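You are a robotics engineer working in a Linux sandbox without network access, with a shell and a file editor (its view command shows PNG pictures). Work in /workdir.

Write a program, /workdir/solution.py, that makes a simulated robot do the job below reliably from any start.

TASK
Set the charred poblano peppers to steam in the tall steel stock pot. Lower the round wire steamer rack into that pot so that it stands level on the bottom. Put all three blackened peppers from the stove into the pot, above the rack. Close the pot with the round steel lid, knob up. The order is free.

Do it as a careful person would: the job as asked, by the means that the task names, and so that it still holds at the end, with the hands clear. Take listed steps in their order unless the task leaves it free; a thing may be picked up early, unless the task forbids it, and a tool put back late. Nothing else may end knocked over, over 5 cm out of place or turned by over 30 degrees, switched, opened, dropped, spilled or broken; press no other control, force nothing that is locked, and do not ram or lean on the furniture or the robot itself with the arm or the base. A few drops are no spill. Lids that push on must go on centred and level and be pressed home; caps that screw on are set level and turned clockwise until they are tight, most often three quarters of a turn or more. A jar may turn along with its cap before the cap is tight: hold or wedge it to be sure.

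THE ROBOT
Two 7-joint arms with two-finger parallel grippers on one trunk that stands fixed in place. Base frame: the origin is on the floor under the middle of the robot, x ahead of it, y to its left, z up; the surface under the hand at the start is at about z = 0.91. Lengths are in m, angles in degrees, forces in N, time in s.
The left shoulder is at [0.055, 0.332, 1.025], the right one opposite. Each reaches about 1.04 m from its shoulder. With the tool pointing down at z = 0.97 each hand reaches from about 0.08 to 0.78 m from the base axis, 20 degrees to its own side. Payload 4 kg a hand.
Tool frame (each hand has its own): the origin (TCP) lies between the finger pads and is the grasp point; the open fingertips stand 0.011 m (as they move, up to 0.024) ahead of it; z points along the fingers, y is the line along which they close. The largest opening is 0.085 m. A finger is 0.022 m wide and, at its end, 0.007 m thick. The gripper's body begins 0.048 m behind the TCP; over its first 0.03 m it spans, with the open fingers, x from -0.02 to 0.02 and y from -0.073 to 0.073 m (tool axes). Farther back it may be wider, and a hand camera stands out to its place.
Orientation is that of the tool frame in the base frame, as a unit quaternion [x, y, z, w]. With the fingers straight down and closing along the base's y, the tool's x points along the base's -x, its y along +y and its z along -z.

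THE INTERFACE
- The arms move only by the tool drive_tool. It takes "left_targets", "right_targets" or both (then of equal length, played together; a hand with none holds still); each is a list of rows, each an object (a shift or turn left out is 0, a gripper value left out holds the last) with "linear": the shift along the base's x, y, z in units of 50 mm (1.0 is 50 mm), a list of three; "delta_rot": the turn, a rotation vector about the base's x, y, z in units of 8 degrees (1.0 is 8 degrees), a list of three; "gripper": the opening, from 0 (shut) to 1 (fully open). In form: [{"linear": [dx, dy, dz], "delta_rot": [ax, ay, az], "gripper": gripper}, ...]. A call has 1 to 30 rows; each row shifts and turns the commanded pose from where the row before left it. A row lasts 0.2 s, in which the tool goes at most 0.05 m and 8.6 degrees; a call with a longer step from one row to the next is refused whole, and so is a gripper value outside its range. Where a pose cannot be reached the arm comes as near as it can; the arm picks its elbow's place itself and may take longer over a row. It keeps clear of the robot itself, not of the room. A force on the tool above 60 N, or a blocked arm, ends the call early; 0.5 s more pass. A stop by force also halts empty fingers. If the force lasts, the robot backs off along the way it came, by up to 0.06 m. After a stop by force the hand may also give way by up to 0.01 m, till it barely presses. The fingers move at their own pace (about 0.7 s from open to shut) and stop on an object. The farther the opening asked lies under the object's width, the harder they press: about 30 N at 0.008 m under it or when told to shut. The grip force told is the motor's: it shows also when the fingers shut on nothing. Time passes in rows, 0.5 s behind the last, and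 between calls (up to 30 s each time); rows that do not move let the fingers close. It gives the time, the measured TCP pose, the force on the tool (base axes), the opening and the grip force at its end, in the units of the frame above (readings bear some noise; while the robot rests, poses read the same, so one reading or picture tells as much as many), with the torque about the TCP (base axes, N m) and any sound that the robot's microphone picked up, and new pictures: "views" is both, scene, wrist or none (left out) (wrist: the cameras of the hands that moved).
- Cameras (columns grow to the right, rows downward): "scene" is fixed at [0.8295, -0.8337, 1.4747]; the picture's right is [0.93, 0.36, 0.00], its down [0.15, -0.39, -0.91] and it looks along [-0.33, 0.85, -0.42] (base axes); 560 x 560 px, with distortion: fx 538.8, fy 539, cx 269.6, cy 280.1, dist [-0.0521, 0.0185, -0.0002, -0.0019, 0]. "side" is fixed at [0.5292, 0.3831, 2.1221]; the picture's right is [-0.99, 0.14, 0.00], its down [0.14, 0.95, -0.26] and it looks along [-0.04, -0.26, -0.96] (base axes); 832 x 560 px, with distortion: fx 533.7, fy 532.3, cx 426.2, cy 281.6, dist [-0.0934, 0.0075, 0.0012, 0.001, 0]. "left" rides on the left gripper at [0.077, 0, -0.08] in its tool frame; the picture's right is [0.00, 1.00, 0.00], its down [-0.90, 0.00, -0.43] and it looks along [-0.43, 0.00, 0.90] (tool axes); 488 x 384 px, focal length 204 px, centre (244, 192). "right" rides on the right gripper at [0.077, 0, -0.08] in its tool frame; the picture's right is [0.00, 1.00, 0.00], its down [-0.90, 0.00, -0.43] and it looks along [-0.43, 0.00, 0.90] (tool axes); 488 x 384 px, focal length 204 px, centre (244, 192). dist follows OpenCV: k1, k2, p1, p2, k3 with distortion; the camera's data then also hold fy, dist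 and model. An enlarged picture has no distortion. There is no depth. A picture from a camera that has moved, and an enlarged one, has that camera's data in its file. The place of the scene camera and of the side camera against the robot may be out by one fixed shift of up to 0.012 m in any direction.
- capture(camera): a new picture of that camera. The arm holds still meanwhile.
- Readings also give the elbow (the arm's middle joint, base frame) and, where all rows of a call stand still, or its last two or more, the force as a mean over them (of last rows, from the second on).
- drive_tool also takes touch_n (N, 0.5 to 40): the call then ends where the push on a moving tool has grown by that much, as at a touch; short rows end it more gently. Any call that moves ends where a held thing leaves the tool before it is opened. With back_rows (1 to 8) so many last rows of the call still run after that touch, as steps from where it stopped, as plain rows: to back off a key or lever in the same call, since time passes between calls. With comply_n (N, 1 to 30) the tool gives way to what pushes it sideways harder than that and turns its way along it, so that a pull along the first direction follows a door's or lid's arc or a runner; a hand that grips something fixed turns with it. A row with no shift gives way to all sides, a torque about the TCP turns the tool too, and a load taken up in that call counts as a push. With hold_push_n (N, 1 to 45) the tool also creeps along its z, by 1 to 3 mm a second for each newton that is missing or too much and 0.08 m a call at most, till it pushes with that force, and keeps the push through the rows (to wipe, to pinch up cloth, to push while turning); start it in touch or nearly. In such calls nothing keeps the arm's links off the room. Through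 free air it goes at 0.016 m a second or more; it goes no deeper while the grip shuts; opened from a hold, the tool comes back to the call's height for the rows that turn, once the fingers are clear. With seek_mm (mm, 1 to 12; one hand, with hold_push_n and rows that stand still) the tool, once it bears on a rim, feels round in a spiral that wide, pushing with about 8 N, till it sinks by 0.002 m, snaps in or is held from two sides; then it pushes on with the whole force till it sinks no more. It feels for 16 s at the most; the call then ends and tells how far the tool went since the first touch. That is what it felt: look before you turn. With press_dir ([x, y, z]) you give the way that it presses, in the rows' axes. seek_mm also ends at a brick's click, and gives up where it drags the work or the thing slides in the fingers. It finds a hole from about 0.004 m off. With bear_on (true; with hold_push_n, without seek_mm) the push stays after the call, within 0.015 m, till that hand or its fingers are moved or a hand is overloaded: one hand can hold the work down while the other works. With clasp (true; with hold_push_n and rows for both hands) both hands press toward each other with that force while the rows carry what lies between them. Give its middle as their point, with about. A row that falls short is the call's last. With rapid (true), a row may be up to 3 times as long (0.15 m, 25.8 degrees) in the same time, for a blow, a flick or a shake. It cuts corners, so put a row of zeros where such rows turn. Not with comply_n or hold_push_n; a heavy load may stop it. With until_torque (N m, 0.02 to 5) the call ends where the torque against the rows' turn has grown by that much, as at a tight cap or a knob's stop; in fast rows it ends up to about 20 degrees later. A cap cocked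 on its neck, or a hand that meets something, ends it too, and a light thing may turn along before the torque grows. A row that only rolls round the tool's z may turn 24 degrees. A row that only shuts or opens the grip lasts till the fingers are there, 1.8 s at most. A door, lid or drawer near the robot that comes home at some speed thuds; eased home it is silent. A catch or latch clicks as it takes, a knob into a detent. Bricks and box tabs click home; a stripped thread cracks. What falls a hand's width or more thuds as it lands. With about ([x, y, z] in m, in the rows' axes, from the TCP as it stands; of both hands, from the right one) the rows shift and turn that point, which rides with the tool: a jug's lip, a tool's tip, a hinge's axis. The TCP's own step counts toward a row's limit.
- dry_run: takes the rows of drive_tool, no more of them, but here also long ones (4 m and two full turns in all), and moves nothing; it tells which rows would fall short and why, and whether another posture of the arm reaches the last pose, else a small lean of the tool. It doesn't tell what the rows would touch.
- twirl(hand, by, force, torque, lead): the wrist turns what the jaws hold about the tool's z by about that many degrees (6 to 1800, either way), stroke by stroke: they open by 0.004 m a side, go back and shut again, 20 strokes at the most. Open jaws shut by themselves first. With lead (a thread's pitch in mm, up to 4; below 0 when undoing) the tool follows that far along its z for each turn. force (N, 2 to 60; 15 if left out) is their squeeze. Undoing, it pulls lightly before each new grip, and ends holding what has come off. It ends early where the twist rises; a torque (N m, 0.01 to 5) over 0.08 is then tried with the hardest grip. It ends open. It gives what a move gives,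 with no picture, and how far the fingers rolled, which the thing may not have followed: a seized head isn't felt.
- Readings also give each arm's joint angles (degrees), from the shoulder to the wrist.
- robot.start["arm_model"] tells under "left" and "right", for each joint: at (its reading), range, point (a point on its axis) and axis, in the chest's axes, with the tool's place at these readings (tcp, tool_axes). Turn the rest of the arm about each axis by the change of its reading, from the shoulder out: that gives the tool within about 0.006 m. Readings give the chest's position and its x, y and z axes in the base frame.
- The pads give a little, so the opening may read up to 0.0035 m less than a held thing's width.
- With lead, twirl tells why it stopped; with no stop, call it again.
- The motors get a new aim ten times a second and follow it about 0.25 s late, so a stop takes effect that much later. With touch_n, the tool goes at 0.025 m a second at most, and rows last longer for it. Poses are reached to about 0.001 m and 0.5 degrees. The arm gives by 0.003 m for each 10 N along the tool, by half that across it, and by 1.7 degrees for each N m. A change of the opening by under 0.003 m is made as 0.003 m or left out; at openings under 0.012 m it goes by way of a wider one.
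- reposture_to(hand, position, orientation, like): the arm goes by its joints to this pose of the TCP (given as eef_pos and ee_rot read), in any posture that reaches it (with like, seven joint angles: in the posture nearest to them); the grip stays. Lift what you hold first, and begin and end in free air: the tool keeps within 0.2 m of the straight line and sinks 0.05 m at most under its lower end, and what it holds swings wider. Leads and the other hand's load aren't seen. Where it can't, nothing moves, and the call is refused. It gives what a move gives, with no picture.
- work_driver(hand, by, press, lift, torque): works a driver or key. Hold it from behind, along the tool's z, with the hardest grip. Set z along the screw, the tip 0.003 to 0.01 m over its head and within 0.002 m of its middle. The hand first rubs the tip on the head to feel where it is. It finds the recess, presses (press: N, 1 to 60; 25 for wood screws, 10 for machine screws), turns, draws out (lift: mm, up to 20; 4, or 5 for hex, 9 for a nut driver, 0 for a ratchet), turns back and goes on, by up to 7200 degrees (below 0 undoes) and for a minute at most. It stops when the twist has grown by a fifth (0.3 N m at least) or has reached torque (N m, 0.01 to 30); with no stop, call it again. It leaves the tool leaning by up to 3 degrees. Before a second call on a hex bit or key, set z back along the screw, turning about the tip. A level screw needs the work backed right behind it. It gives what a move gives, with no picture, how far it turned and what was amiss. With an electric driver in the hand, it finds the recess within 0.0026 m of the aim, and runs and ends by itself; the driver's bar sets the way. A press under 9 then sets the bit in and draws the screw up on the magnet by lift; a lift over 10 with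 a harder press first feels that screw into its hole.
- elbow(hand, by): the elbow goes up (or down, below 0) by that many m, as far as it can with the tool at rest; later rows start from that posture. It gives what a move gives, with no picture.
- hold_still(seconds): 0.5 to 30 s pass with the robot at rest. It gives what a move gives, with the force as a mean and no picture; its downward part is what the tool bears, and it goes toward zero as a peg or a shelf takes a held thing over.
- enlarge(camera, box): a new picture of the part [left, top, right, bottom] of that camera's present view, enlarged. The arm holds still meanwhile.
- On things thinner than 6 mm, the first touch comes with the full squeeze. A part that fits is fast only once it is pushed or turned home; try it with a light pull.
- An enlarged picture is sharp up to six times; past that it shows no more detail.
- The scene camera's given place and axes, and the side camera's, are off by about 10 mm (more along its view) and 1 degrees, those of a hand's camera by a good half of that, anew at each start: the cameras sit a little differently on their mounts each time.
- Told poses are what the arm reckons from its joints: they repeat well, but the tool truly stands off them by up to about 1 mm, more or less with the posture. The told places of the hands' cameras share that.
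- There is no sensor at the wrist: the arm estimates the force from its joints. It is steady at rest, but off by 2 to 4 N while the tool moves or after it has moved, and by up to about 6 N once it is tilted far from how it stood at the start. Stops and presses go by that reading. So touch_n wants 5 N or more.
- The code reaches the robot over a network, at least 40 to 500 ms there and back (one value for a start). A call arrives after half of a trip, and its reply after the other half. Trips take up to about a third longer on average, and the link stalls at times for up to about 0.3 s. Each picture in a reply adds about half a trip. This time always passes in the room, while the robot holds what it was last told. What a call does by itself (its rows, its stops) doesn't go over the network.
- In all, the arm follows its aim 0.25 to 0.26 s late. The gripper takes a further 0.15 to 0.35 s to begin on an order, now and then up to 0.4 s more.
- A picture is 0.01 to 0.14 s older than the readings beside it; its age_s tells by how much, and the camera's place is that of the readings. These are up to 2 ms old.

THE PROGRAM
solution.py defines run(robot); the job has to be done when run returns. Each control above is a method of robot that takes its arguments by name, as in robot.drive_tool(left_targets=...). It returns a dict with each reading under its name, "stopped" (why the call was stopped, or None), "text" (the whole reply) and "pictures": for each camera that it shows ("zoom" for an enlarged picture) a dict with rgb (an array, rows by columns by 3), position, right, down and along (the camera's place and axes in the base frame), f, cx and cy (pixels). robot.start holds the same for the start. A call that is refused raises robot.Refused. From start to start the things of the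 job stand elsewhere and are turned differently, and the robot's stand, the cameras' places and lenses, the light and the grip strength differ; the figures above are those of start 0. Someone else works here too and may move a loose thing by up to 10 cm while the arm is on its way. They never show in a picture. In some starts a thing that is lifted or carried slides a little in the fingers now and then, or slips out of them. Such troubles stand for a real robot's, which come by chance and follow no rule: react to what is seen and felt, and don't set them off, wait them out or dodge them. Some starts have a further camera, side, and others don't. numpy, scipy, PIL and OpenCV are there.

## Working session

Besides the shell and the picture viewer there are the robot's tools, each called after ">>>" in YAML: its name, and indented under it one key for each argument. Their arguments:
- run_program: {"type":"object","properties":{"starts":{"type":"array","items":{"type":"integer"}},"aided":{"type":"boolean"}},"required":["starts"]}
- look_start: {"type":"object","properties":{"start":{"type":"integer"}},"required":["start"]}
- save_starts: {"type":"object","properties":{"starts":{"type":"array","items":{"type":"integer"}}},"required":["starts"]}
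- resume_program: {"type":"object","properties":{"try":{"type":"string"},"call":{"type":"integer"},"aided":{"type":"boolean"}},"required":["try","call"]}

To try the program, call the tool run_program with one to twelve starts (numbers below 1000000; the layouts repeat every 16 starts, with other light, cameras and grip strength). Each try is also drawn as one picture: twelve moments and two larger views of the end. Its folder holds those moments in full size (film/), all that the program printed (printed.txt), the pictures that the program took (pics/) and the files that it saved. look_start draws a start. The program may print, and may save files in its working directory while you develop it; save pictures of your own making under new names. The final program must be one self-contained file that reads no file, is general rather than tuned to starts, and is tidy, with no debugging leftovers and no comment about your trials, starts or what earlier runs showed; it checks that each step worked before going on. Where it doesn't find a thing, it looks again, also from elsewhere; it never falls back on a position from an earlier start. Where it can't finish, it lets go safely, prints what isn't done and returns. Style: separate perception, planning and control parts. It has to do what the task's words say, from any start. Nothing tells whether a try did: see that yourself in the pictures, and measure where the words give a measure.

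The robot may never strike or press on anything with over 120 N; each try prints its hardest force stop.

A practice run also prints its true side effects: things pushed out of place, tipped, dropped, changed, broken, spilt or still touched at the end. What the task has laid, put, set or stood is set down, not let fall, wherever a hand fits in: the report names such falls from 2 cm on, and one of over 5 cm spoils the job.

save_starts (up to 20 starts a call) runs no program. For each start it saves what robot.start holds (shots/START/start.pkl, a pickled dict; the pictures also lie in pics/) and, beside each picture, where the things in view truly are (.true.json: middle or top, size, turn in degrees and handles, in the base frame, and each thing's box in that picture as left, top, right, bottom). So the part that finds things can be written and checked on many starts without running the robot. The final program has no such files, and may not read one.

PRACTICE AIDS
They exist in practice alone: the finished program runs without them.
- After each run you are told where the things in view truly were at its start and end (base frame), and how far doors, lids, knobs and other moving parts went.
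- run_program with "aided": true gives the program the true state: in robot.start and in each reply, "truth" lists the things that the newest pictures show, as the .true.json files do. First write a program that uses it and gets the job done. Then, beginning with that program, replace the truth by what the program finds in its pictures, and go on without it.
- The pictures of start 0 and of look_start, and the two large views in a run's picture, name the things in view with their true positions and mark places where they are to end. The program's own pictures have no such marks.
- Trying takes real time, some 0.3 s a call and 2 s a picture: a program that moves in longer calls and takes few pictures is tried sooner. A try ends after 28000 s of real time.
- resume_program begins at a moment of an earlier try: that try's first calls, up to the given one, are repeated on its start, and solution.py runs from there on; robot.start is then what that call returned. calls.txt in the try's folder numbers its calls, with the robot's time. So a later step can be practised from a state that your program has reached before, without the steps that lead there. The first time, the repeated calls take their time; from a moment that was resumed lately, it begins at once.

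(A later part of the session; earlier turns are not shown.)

View /tmp/m_scene.png

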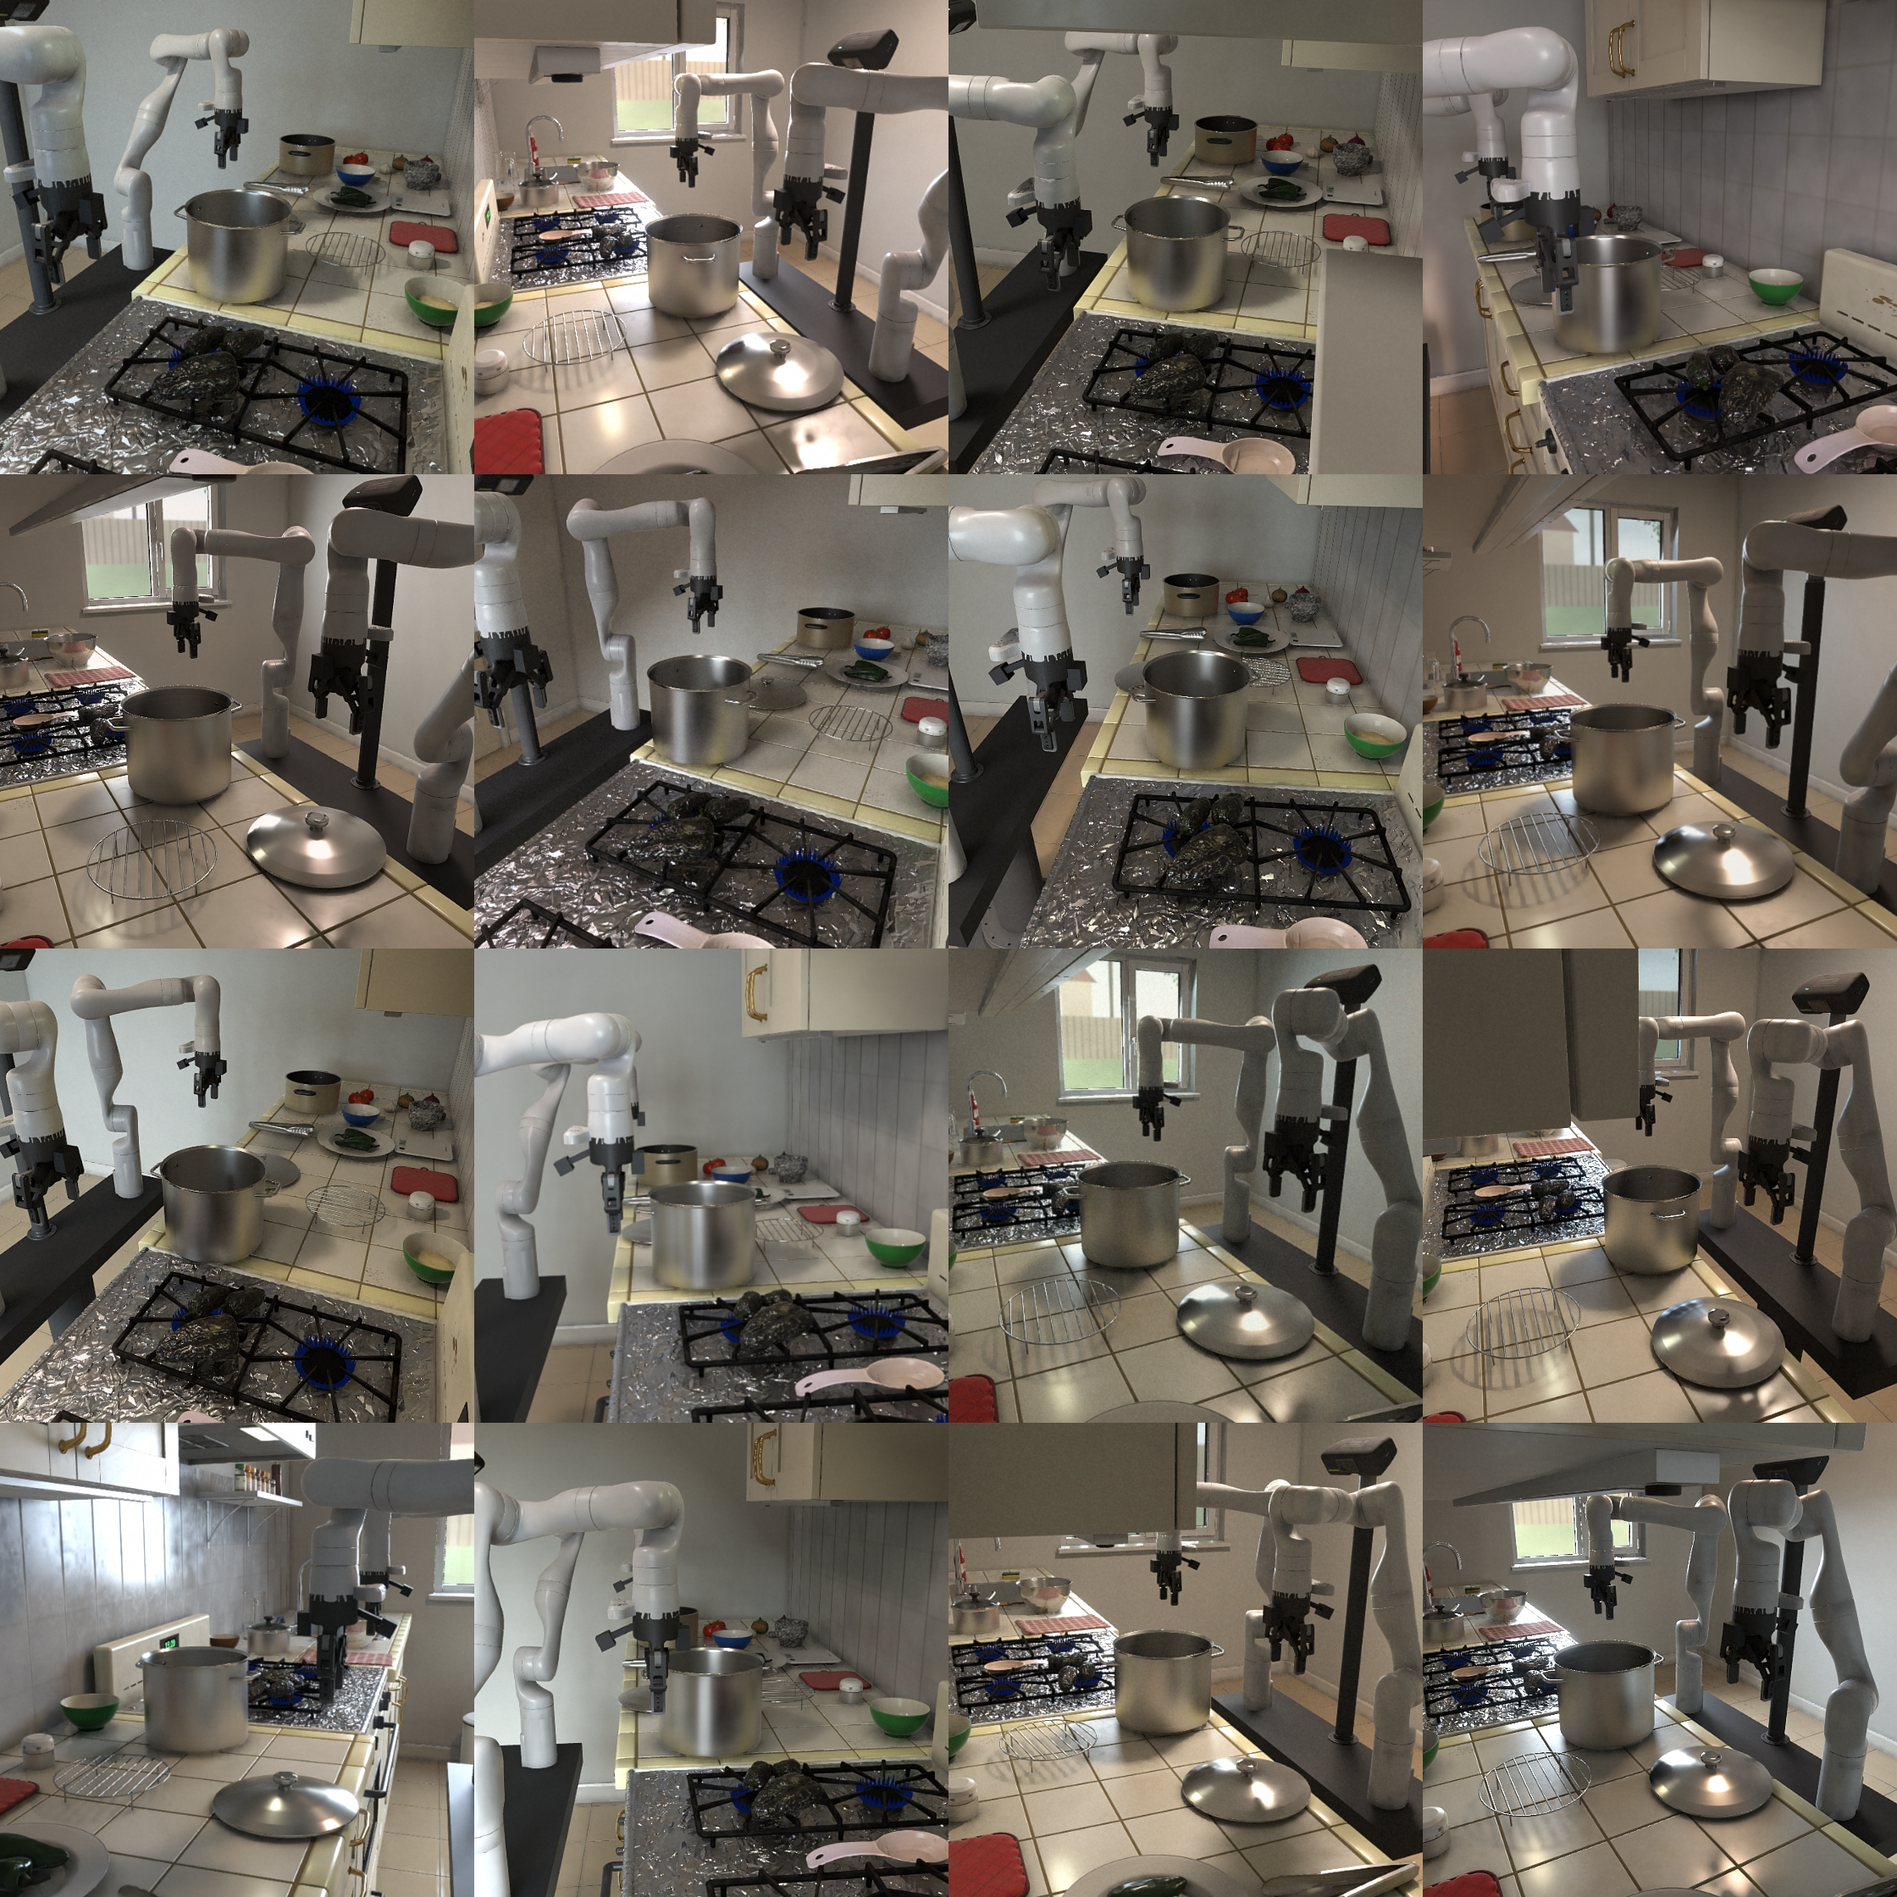

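```bash
cd /workdir; python3 - <<'E'
from PIL import Image
ims=[Image.open(f'shots/{i}/pics/000_side.png') for i in [1,3,5,7,12,15]]
w,h=832,560
M=Image.new('RGB',(w*2,h*3))
for i,im in enumerate(ims): M.paste(im,((i%2)*w,(i//2)*h))
M.save(f'/tmp/m_side.png')
E
```

```text
(no output)
```

View /tmp/m_side.png

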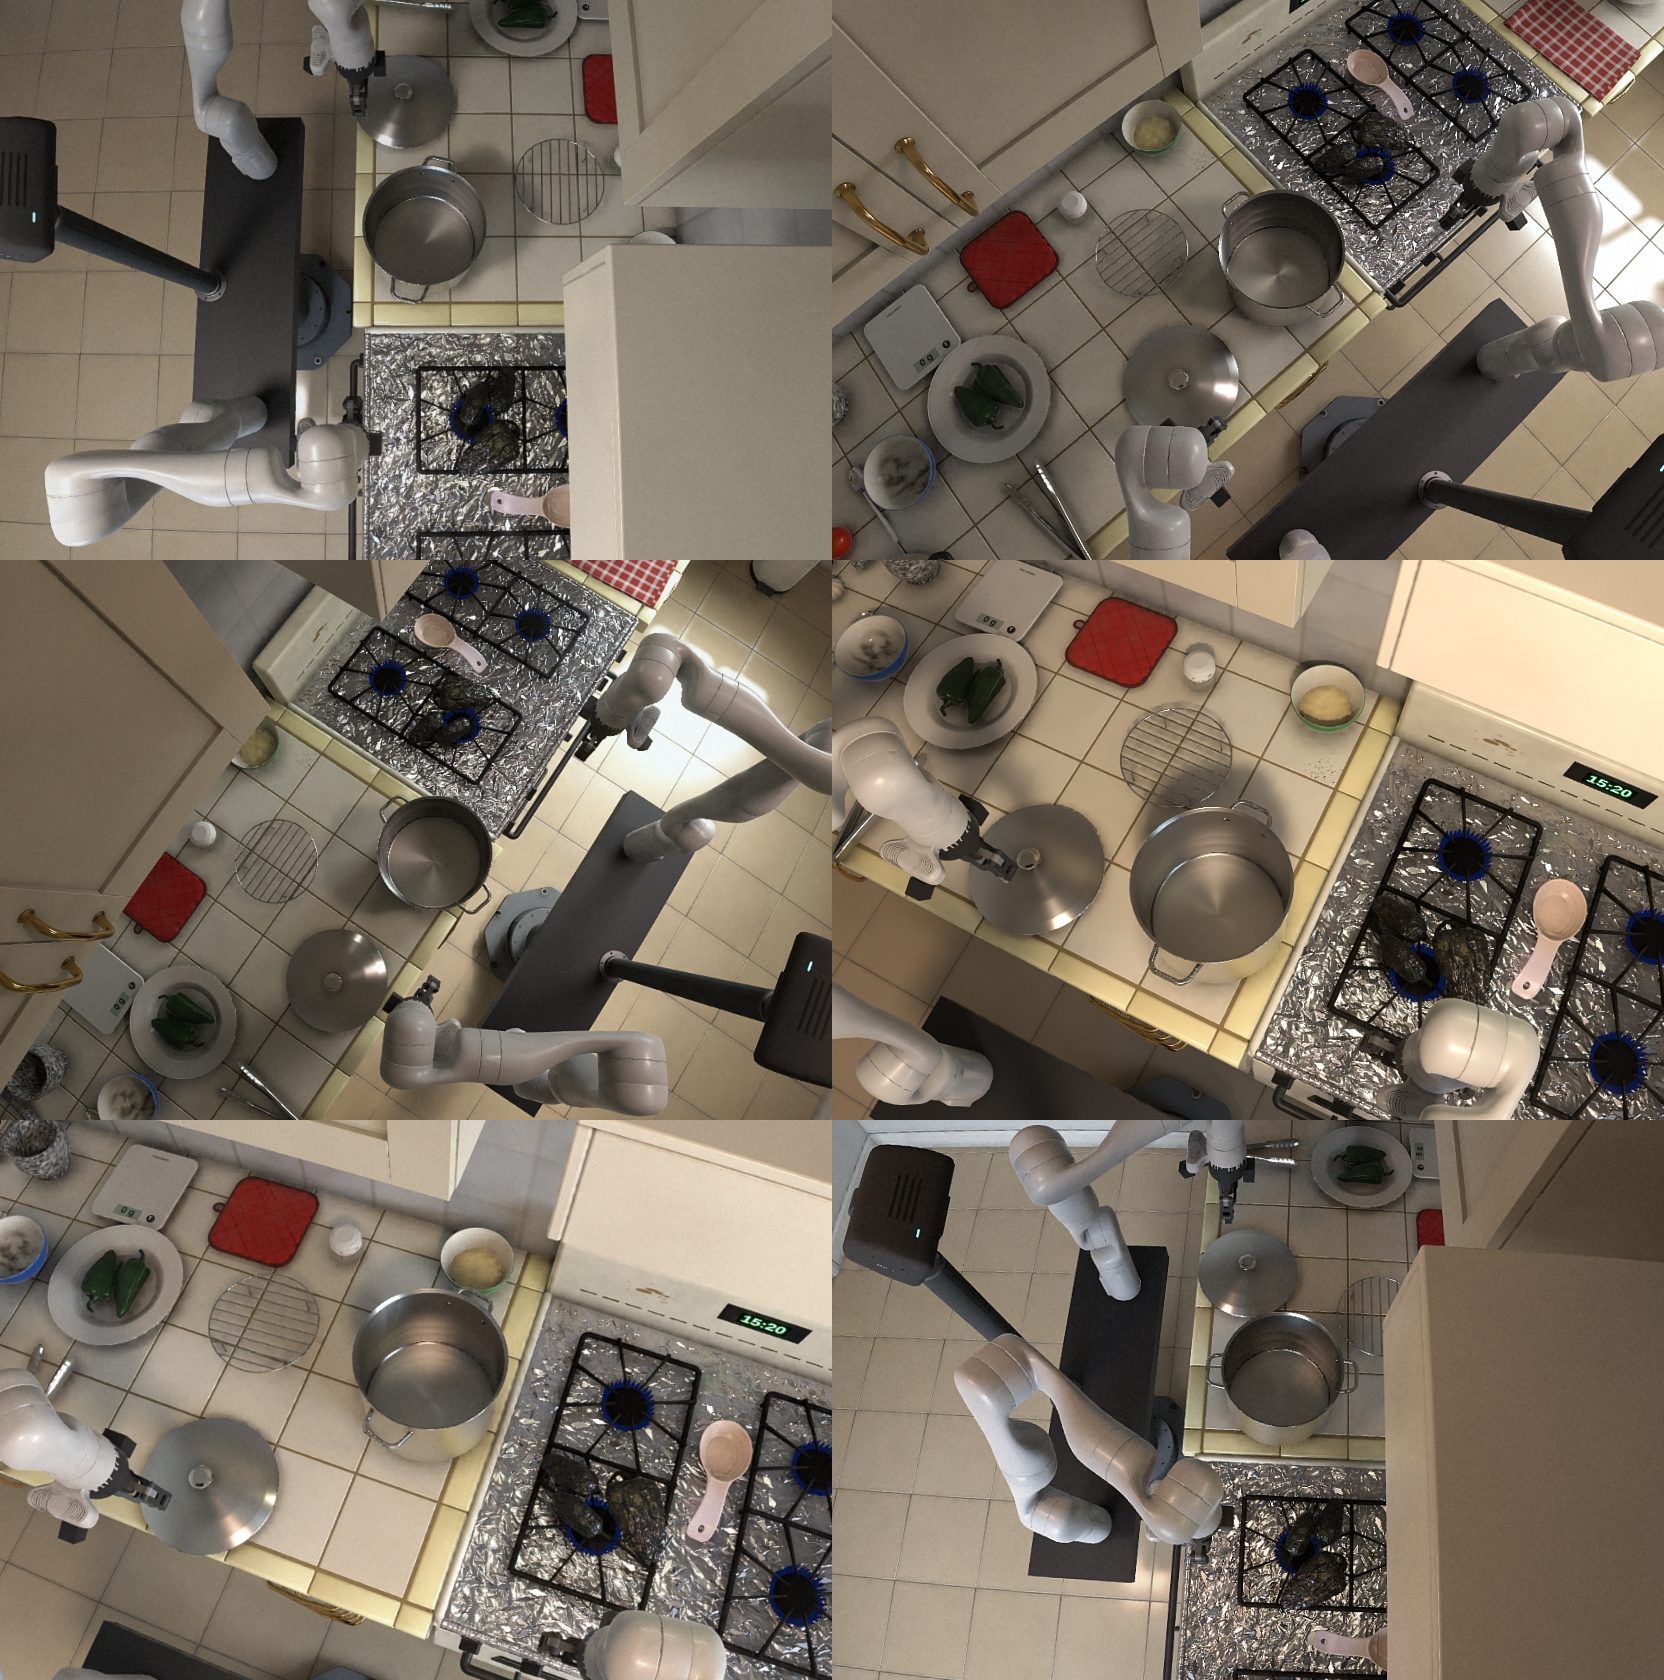

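View /tmp/m_left.png

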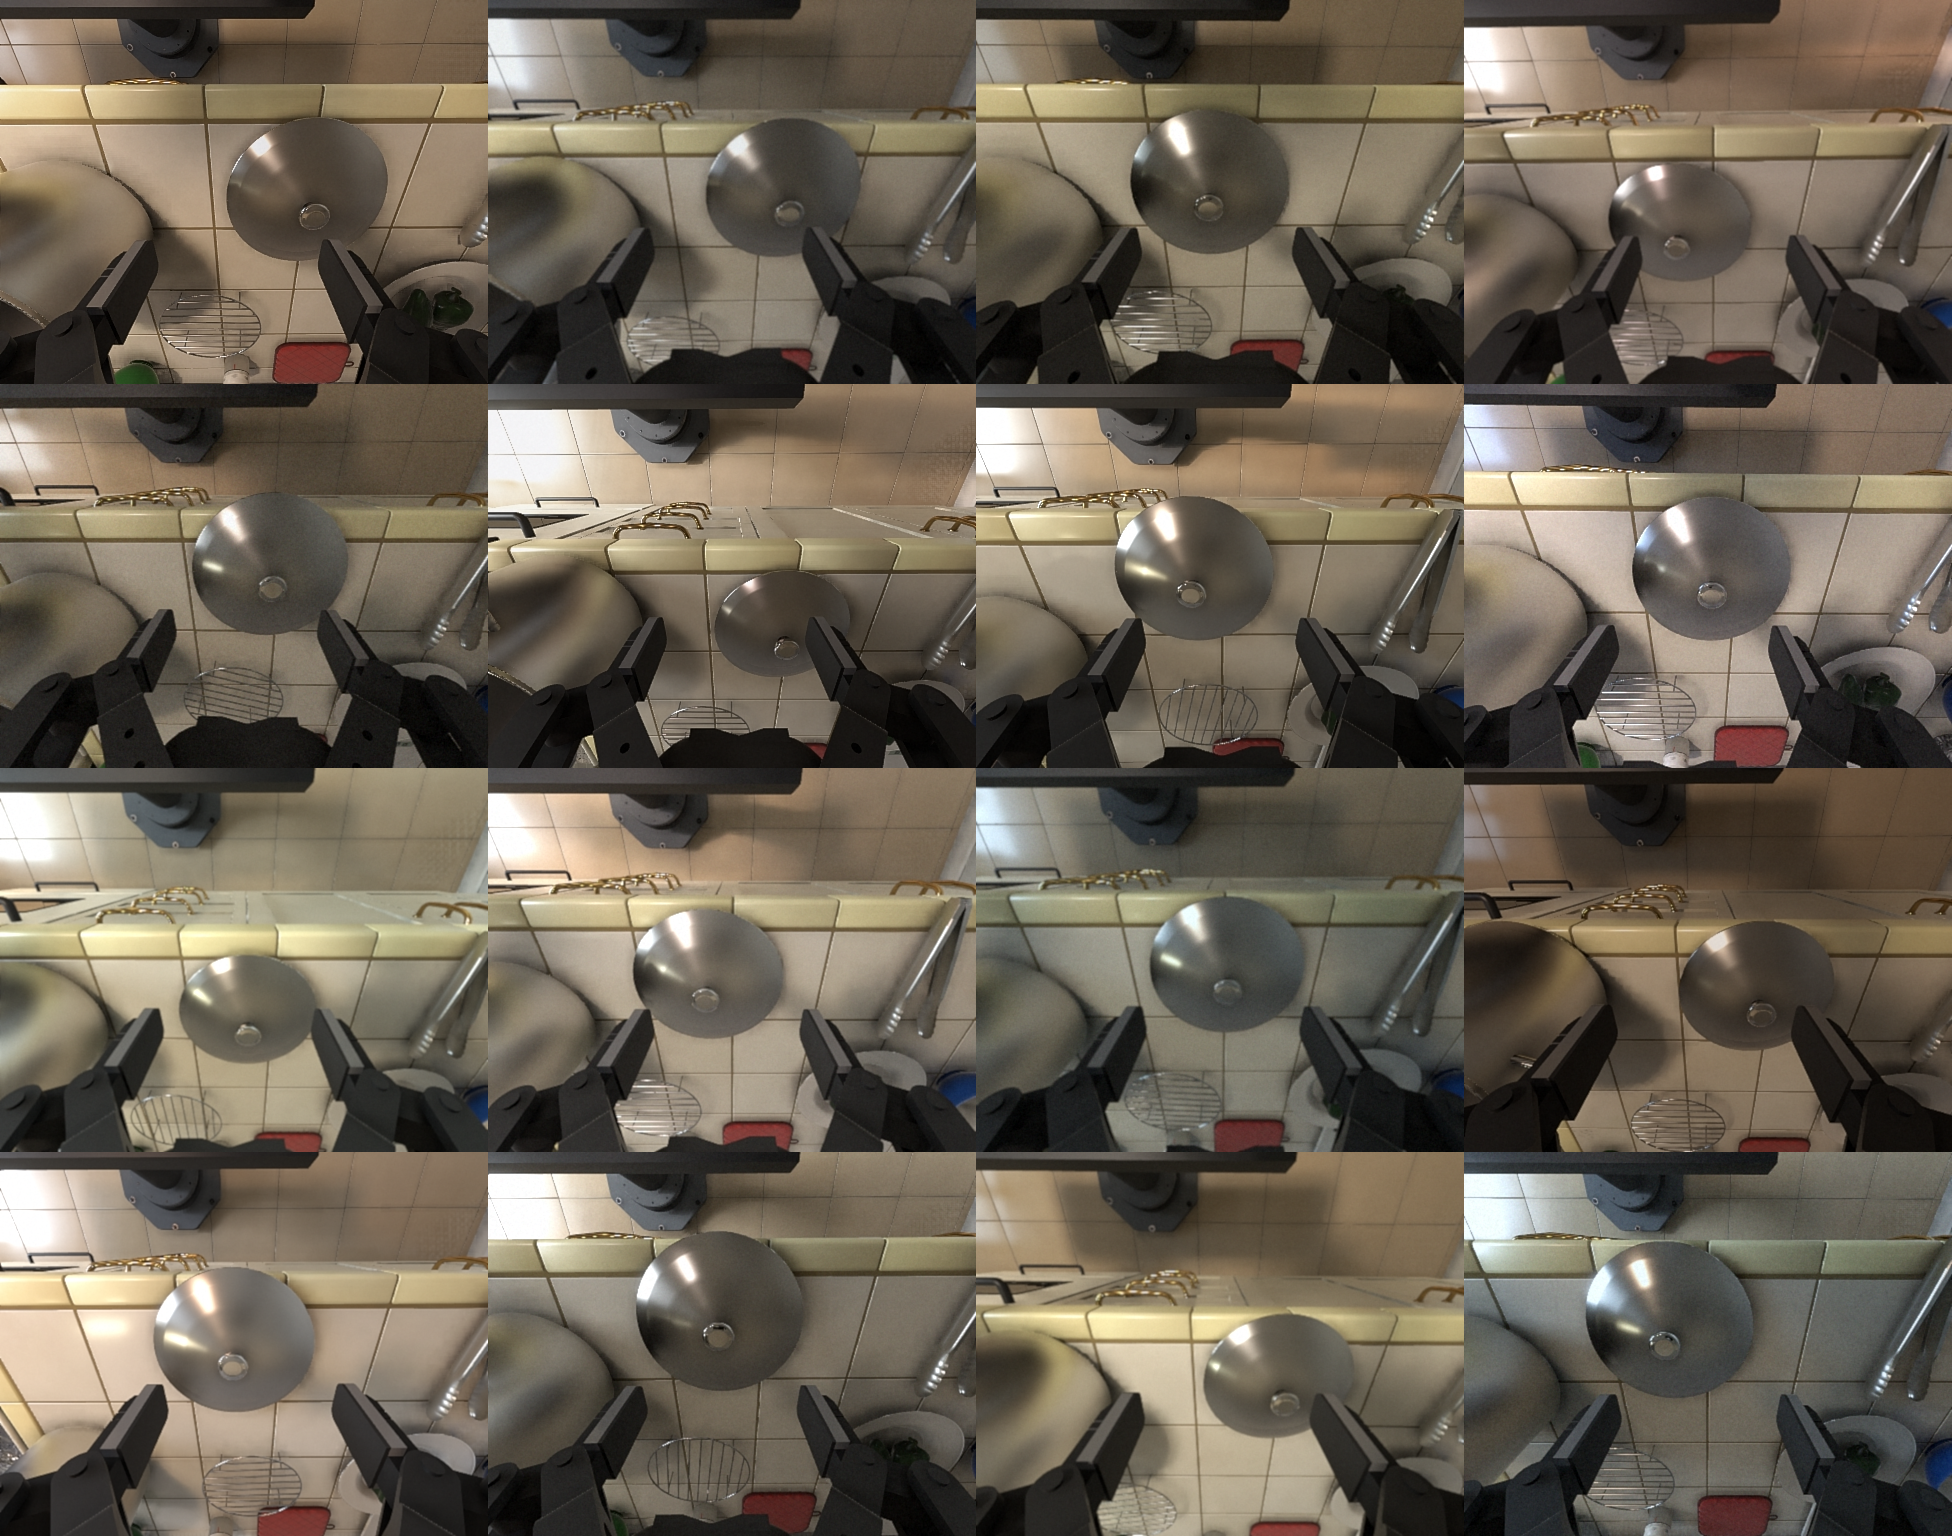

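```bash
cd /workdir; python3 - <<'E'
import pickle, numpy as np, json, glob
from scipy.spatial.transform import Rotation as R
np.set_printoptions(precision=3, suppress=True, linewidth=200)
for i in range(16):
    s=pickle.load(open(f'shots/{i}/start.pkl','rb'))
    o=[]
    for h in ['left','right']:
        p=s['pictures'][h]; Rt=R.from_quat(s[h+'_ee_rot']).as_matrix(); t=np.array(s[h+'_eef_pos'])
        o+= [Rt.T@(p['position']-t), Rt.T@p['along'], p['f'], p.get('dist')]
    print(i,*o, s['left_joint angles'], s['right_joint angles'])
E
```

```text
0 [ 0.076  0.    -0.08 ] [-0.43  -0.001  0.903] 203.9 None [ 0.077 -0.    -0.08 ] [-0.431 -0.     0.902] 203.9 None [-69.3, 27.0, -103.2, 89.8, 26.4, 96.1, 147.5] [80.7, -7.4, 74.2, 92.9, 7.1, 89.1, 173.2]
1 [ 0.077 -0.    -0.081] [-0.431  0.001  0.902] 203.9 None [ 0.077  0.    -0.079] [-0.43  -0.     0.903] 203.9 None [-69.3, 27.0, -103.2, 89.8, 26.4, 96.1, 147.6] [80.7, -7.5, 74.2, 93.0, 7.0, 89.0, 173.1]
2 [ 0.077  0.001 -0.08 ] [-0.432 -0.001  0.902] 203.9 None [ 0.076 -0.    -0.08 ] [-0.432 -0.001  0.902] 203.9 None [-69.3, 27.0, -103.2, 89.8, 26.4, 96.1, 147.5] [80.7, -7.4, 74.2, 92.9, 7.1, 89.1, 173.2]
3 [ 0.076  0.    -0.081] [-0.431 -0.     0.902] 203.9 None [ 0.077 -0.001 -0.079] [-0.432  0.001  0.902] 203.9 None [110.2, -34.4, 65.4, 92.9, 32.0, 101.1, 138.0] [-107.8, -18.1, -79.8, 89.8, -17.9, 93.2, -152.5]
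4 [ 0.076 -0.    -0.08 ] [-0.429  0.002  0.903] 203.9 None [ 0.076 -0.    -0.079] [-0.429  0.003  0.903] 203.9 None [106.0, -29.7, 68.9, 92.8, 27.9, 97.7, 144.1] [-108.0, -18.0, -80.0, 89.9, -17.7, 93.2, -152.8]
5 [ 0.077  0.001 -0.081] [-0.43   0.001  0.903] 203.9 None [ 0.076  0.    -0.08 ] [-0.431 -0.001  0.902] 203.9 None [-107.8, -17.9, -79.9, 89.9, -17.9, 93.2, -152.4] [80.8, -7.4, 74.2, 92.9, 7.0, 89.2, 173.2]
6 [ 0.077 -0.    -0.081] [-0.429  0.     0.903] 203.9 None [ 0.077 -0.    -0.08 ] [-0.428  0.001  0.904] 203.9 None [103.6, -26.9, 70.5, 93.0, 25.5, 96.0, 147.7] [80.8, -7.4, 74.3, 93.0, 7.1, 89.1, 173.2]
7 [ 0.077 -0.    -0.081] [-0.429 -0.     0.903] 203.9 None [ 0.077  0.    -0.08 ] [-0.43  -0.     0.903] 203.9 None [103.6, -26.9, 70.5, 92.9, 25.5, 96.1, 147.6] [80.8, -7.4, 74.2, 92.9, 7.1, 89.1, 173.1]
8 [ 0.078  0.    -0.08 ] [-0.431  0.     0.902] 203.9 None [ 0.077  0.    -0.08 ] [-0.43  -0.001  0.903] 203.9 None [-108.4, -19.4, -78.7, 89.8, -19.0, 93.8, -151.0] [-107.7, -18.2, -79.7, 89.9, -18.0, 93.3, -152.5]
9 [ 0.076  0.    -0.08 ] [-0.432 -0.001  0.902] 203.9 None [ 0.077 -0.    -0.08 ] [-0.432 -0.002  0.902] 203.9 None [110.2, -34.6, 65.6, 92.8, 31.8, 101.2, 137.8] [-107.8, -18.1, -79.8, 89.9, -17.9, 93.2, -152.6]
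10 [ 0.077 -0.001 -0.081] [-0.43  -0.001  0.903] 203.9 None [ 0.078 -0.    -0.08 ] [-0.431 -0.002  0.902] 203.9 None [-109.5, -21.6, -76.6, 89.9, -21.1, 95.0, -148.1] [-107.8, -17.9, -80.0, 89.9, -17.7, 93.2, -152.8]
11 [ 0.077  0.    -0.081] [-0.429 -0.001  0.903] 203.9 None [ 0.077  0.001 -0.08 ] [-0.43  -0.     0.903] 203.9 None [-108.5, -19.7, -78.4, 89.9, -19.3, 93.9, -150.5] [80.6, -7.3, 74.1, 92.9, 7.0, 89.1, 173.4]
12 [ 0.076 -0.    -0.081] [-0.428 -0.001  0.904] 203.9 None [ 0.077 -0.001 -0.079] [-0.428  0.     0.904] 203.9 None [-69.3, 27.0, -103.2, 89.8, 26.4, 96.1, 147.5] [80.8, -7.4, 74.1, 92.9, 7.0, 89.1, 173.3]
13 [ 0.077 -0.001 -0.08 ] [-0.431 -0.001  0.902] 203.9 None [ 0.077 -0.    -0.08 ] [-0.43  -0.     0.903] 203.9 None [108.1, -32.2, 67.3, 92.8, 29.9, 99.4, 140.8] [-108.3, -18.7, -79.3, 89.9, -18.5, 93.6, -151.7]
14 [ 0.077 -0.001 -0.081] [-0.429 -0.     0.903] 203.9 None [ 0.077  0.    -0.08 ] [-0.431 -0.001  0.902] 203.9 None [-106.7, -15.3, -82.6, 89.8, -15.2, 92.1, -156.2] [-107.8, -17.9, -80.1, 89.8, -17.8, 93.2, -152.7]
15 [ 0.077 -0.001 -0.081] [-0.429 -0.     0.903] 203.9 None [ 0.077  0.    -0.08 ] [-0.429  0.     0.903] 203.9 None [-109.1, -20.9, -77.3, 89.8, -20.4, 94.6, -149.1] [-109.2, -21.2, -77.2, 89.9, -20.7, 94.7, -148.8]
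```

```bash
cd /workdir; python3 - <<'E'
from PIL import Image
a=Image.open('shots/12/pics/000_scene.png').resize((1120,1120),Image.LANCZOS)
b=Image.open('shots/3/pics/000_scene.png').resize((1120,1120),Image.LANCZOS)
M=Image.new('RGB',(2240,1120)); M.paste(a,(0,0)); M.paste(b,(1120,0)); M=M.resize((1680,840),Image.LANCZOS); M.save('/tmp/a.png')
E
```

```text
(no output)
```

View /tmp/a.png

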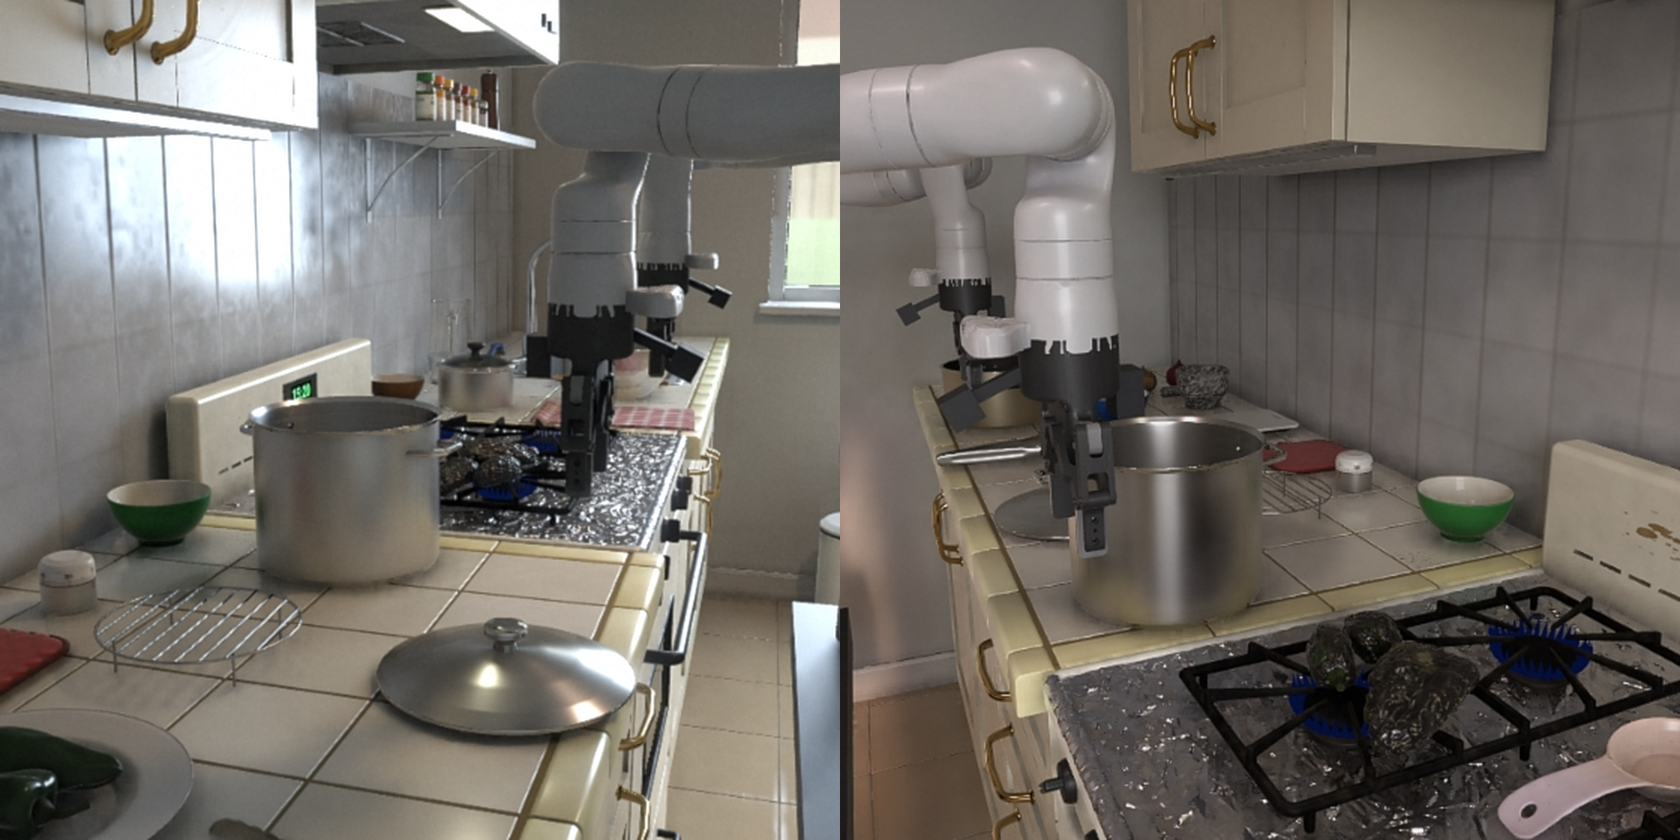

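```bash
mkdir -p /workdir/dev; cd /workdir; cat > dev/util.py <<'E'
import pickle, numpy as np, json, glob, cv2
from scipy.spatial.transform import Rotation as R
np.set_printoptions(precision=4, suppress=True, linewidth=200)
def load(i): return pickle.load(open(f'/workdir/shots/{i}/start.pkl','rb'))
def truth(i):
    th={}
    for f in glob.glob(f'/workdir/shots/{i}/pics/*.true.json'):
        for t in json.load(open(f))['things']:
            if 'centre' in t: th[(t['name'],tuple(t['centre']))]=t
    return list(th.values())
def koff(i):
    g=[t for t in truth(i) if t['name']=='burner grate'][0]['centre']
    return np.array([g[0]-0.665,g[1]+0.275,0])
def ray(p,u,v):
    K=np.array([[p['f'],0,p['cx']],[0,p.get('fy',p['f']),p['cy']],[0,0,1]])
    d=np.array(p.get('dist',np.zeros(5)),float)
    x,y=cv2.undistortPoints(np.array([[[u,v]]],float),K,d)[0,0]
    r=x*np.array(p['right'])+y*np.array(p['down'])+np.array(p['along'])
    return np.array(p['position'],float),r/np.linalg.norm(r)
def tri(rays):
    A=0;b=0
    for o,d in rays:
        M=np.eye(3)-np.outer(d,d);A=A+M;b=b+M@o
    x=np.linalg.solve(A,b)
    return x,[round(float(np.linalg.norm(np.cross(x-o,d))),4) for o,d in rays]
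E
python3 - <<'E'
import sys; sys.path.insert(0,'dev')
from util import *
def r(i,c,u,v):
    o,d=ray(load(i)['pictures'][c],u,v); return o-koff(i),d
print('cab corner',tri([r(3,'scene',328.7,95.3),r(12,'scene',212,85.3),r(7,'side',1295-832,627-560),r(12,'side',452,1198-1120)]))
print('cab back',tri([r(3,'scene',470,100)]+[(np.array([0,0,1.41]),np.array([1.,0,0]))]))
print('handle',tri([r(3,'scene',(1192-840)/1.5,136/1.5),r(12,'scene',160/1.5,57/1.5)]))
print('hood near corner',tri([r(7,'side',1378-832,668-560),r(12,'side',546,1238-1120),r(1,'side',565,275),r(15,'side',1387-832,1318-1120)]))
o,d=r(12,'scene',372,42)
for x in (0.55,0.6,0.65): print('hood far',o+d*(x-o[0])/d[0])
E
```

```text
cab corner (array([0.7187, 0.0567, 1.4461]), [0.0132, 0.009, 0.0047, 0.0074])
cab back (array([ 0.9835, -0.0009,  1.4204]), [0.0104, 0.0104])
handle (array([0.6891, 0.4646, 1.4771]), [0.0086, 0.0086])
hood near corner (array([ 0.5835, -0.072 ,  1.62  ]), [0.0015, 0.0074, 0.0044, 0.007])
hood far [ 0.55   -0.6575  1.6032]
hood far [ 0.6    -0.9331  1.6365]
hood far [ 0.65   -1.2087  1.6697]
```

```bash
cd /workdir; cat > dev/lib0.py <<'E'
import numpy as np, pickle, time
from scipy.spatial.transform import Rotation as Rot
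np.set_printoptions(precision=4, suppress=True, linewidth=200)
FLIP=np.diag([1.,-1.,-1.])
def orient(yaw, lean=(0,0)):
    """lean: horizontal direction the fingers point to, degrees"""
    lx,ly=np.radians(lean)
    return Rot.from_rotvec([ly,-lx,0]).as_matrix()@Rot.from_euler('z',yaw,degrees=True).as_matrix()@FLIP
class Hand:
    def __init__(s,robot,name):
        s.robot=robot;s.name=name;s.r=robot.start;s.lean=np.zeros(2)
        m=robot.start['arm_model'][name]
        s.yaw=180.*np.sign(m['at'][6]*m['axis'][6][2])
        s.shots=[]
    @property
    def pos(s): return np.array(s.r[s.name+'_eef_pos'])
    @property
    def rot(s): return Rot.from_quat(s.r[s.name+'_ee_rot']).as_matrix()
    def rows(s,pos,yaw,lean,step=0.04,turn=7.):
        n=int(max(1,np.ceil(np.linalg.norm(pos-s.pos)/step),np.ceil((abs(yaw-s.yaw)+np.linalg.norm(lean-s.lean))/turn)))
        Rp=s.rot;rows=[]
        for i in range(1,n+1):
            Rn=orient(s.yaw+(yaw-s.yaw)*i/n,s.lean+(lean-s.lean)*i/n)
            rv=np.degrees(Rot.from_matrix(Rn@Rp.T).as_rotvec())
            rows.append(dict(linear=((pos-s.pos)/n/0.05).tolist(),delta_rot=(rv/8).tolist()));Rp=Rn
        return rows
    def go(s,pos=None,yaw=None,lean=None,grip=None,step=0.04,**kw):
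        pos=s.pos if pos is None else np.array(pos,float); yaw=s.yaw if yaw is None else yaw; lean=s.lean if lean is None else np.array(lean,float)
        rows=s.rows(pos,yaw,lean,step)
        if grip is not None: rows[0]['gripper']=grip/0.085
        for i in range(0,len(rows),30):
            s.r=s.robot.drive_tool(**{s.name+'_targets':rows[i:i+30]},**kw)
            if s.r['stopped']: break
        s.yaw=yaw;s.lean=lean
        e=np.degrees(Rot.from_matrix(orient(yaw,lean)@s.rot.T).magnitude())
        print(s.name,'go',pos,yaw,lean,'err',s.pos-pos,round(e,2),s.r[s.name+'_joint angles'],'elb',s.r[s.name+'_elbow'],'F',s.r[s.name+'_force'],'w',s.r[s.name+'_gripper_width'],s.r['stopped'],s.r['clock'])
        return s.r
    def grip(s,w):
        s.r=s.robot.drive_tool(**{s.name+'_targets':[dict(gripper=w/0.085)]})
        print('grip',w,s.r[s.name+'_gripper_width'],s.r[s.name+'_grasp_force'])
    def shot(s,tag,box=None,cam=None):
        cam=cam or s.name
        r=s.robot.capture(camera=cam) if box is None else s.robot.enlarge(camera=cam,box=box)
        p=list(r['pictures'].values())[0]
        s.shots.append(dict(tag=tag,cam=cam,box=box,pic=p,pos=s.pos,rot=s.rot,truth=r.get('truth'),width=s.r[s.name+'_gripper_width']))
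        return r
E
cat dev/lib0.py > solution.py; cat >> solution.py <<'E'
def run(robot):
    L=Hand(robot,'left');Rr=Hand(robot,'right')
    print(L.yaw,Rr.yaw)
    L.go([0.40,0.335,1.22],yaw=L.yaw/2)
    r=L.shot('a'); print(r['text']); print(r.keys())
    r=L.shot('az',[0,0,488,384]); print(r['text']); print({k:(v.shape if k=='rgb' else v) for k,v in r['pictures']['zoom'].items()})
    r=L.shot('az',[144,92,344,292]); print(r['text']); print({k:(v.shape if k=='rgb' else v) for k,v in r['pictures']['zoom'].items()})
    L.shot('hand',[190,20,350,180],'scene')
    L.go([0.45,0.335,1.22],yaw=0)
    L.shot('b')
    L.shot('hand',[220,20,380,180],'scene')
    L.go([0.5,0.07,1.25],yaw=0)
    L.shot('pot')
    L.shot('hand',[200,40,400,240],'scene')
    L.go([0.5,0.07,1.22],yaw=-30,lean=(20,-12))
    L.shot('pot'); L.shot('potz',[144,92,344,292])
    L.go([0.55,0.3,1.2],yaw=0,lean=(0,0))
    L.go([0.6,0.3,1.06],yaw=0,lean=(25,0))
    L.go([0.68,0.27,1.04],yaw=0,lean=(25,0))
    L.shot('rack'); L.shot('rackz',[124,72,364,312])
    print(robot.dry_run(left_targets=L.rows(np.array([0.83,0.14,0.95]),0,np.zeros(2)))['text'])
    print(robot.dry_run(left_targets=L.rows(np.array([0.83,0.14,0.95]),0,np.array([22.,-5]))))
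    L.go([0.5,0.43,1.05],yaw=0,lean=(0,0))
    L.shot('lid'); L.shot('lidz',[184,132,304,252])
    L.go([0.374,0.4,1.15],yaw=0,lean=(0,0))
    Rr.go([0.45,-0.3,1.15],yaw=0)
    Rr.shot('p')
    Rr.go([0.55,-0.28,1.1],yaw=0,lean=(25,0))
    Rr.shot('p');Rr.shot('pz',[124,72,364,312])
    Rr.go([0.55,-0.25,1.1],yaw=0,lean=(25,0))
    Rr.shot('pz',[124,72,364,312])
    Rr.go([0.55,-0.31,1.1],yaw=0,lean=(25,0))
    Rr.shot('pz',[124,72,364,312])
    pickle.dump(L.shots+Rr.shots,open('shots.pkl','wb'))
E
```

```text
(no output)
```

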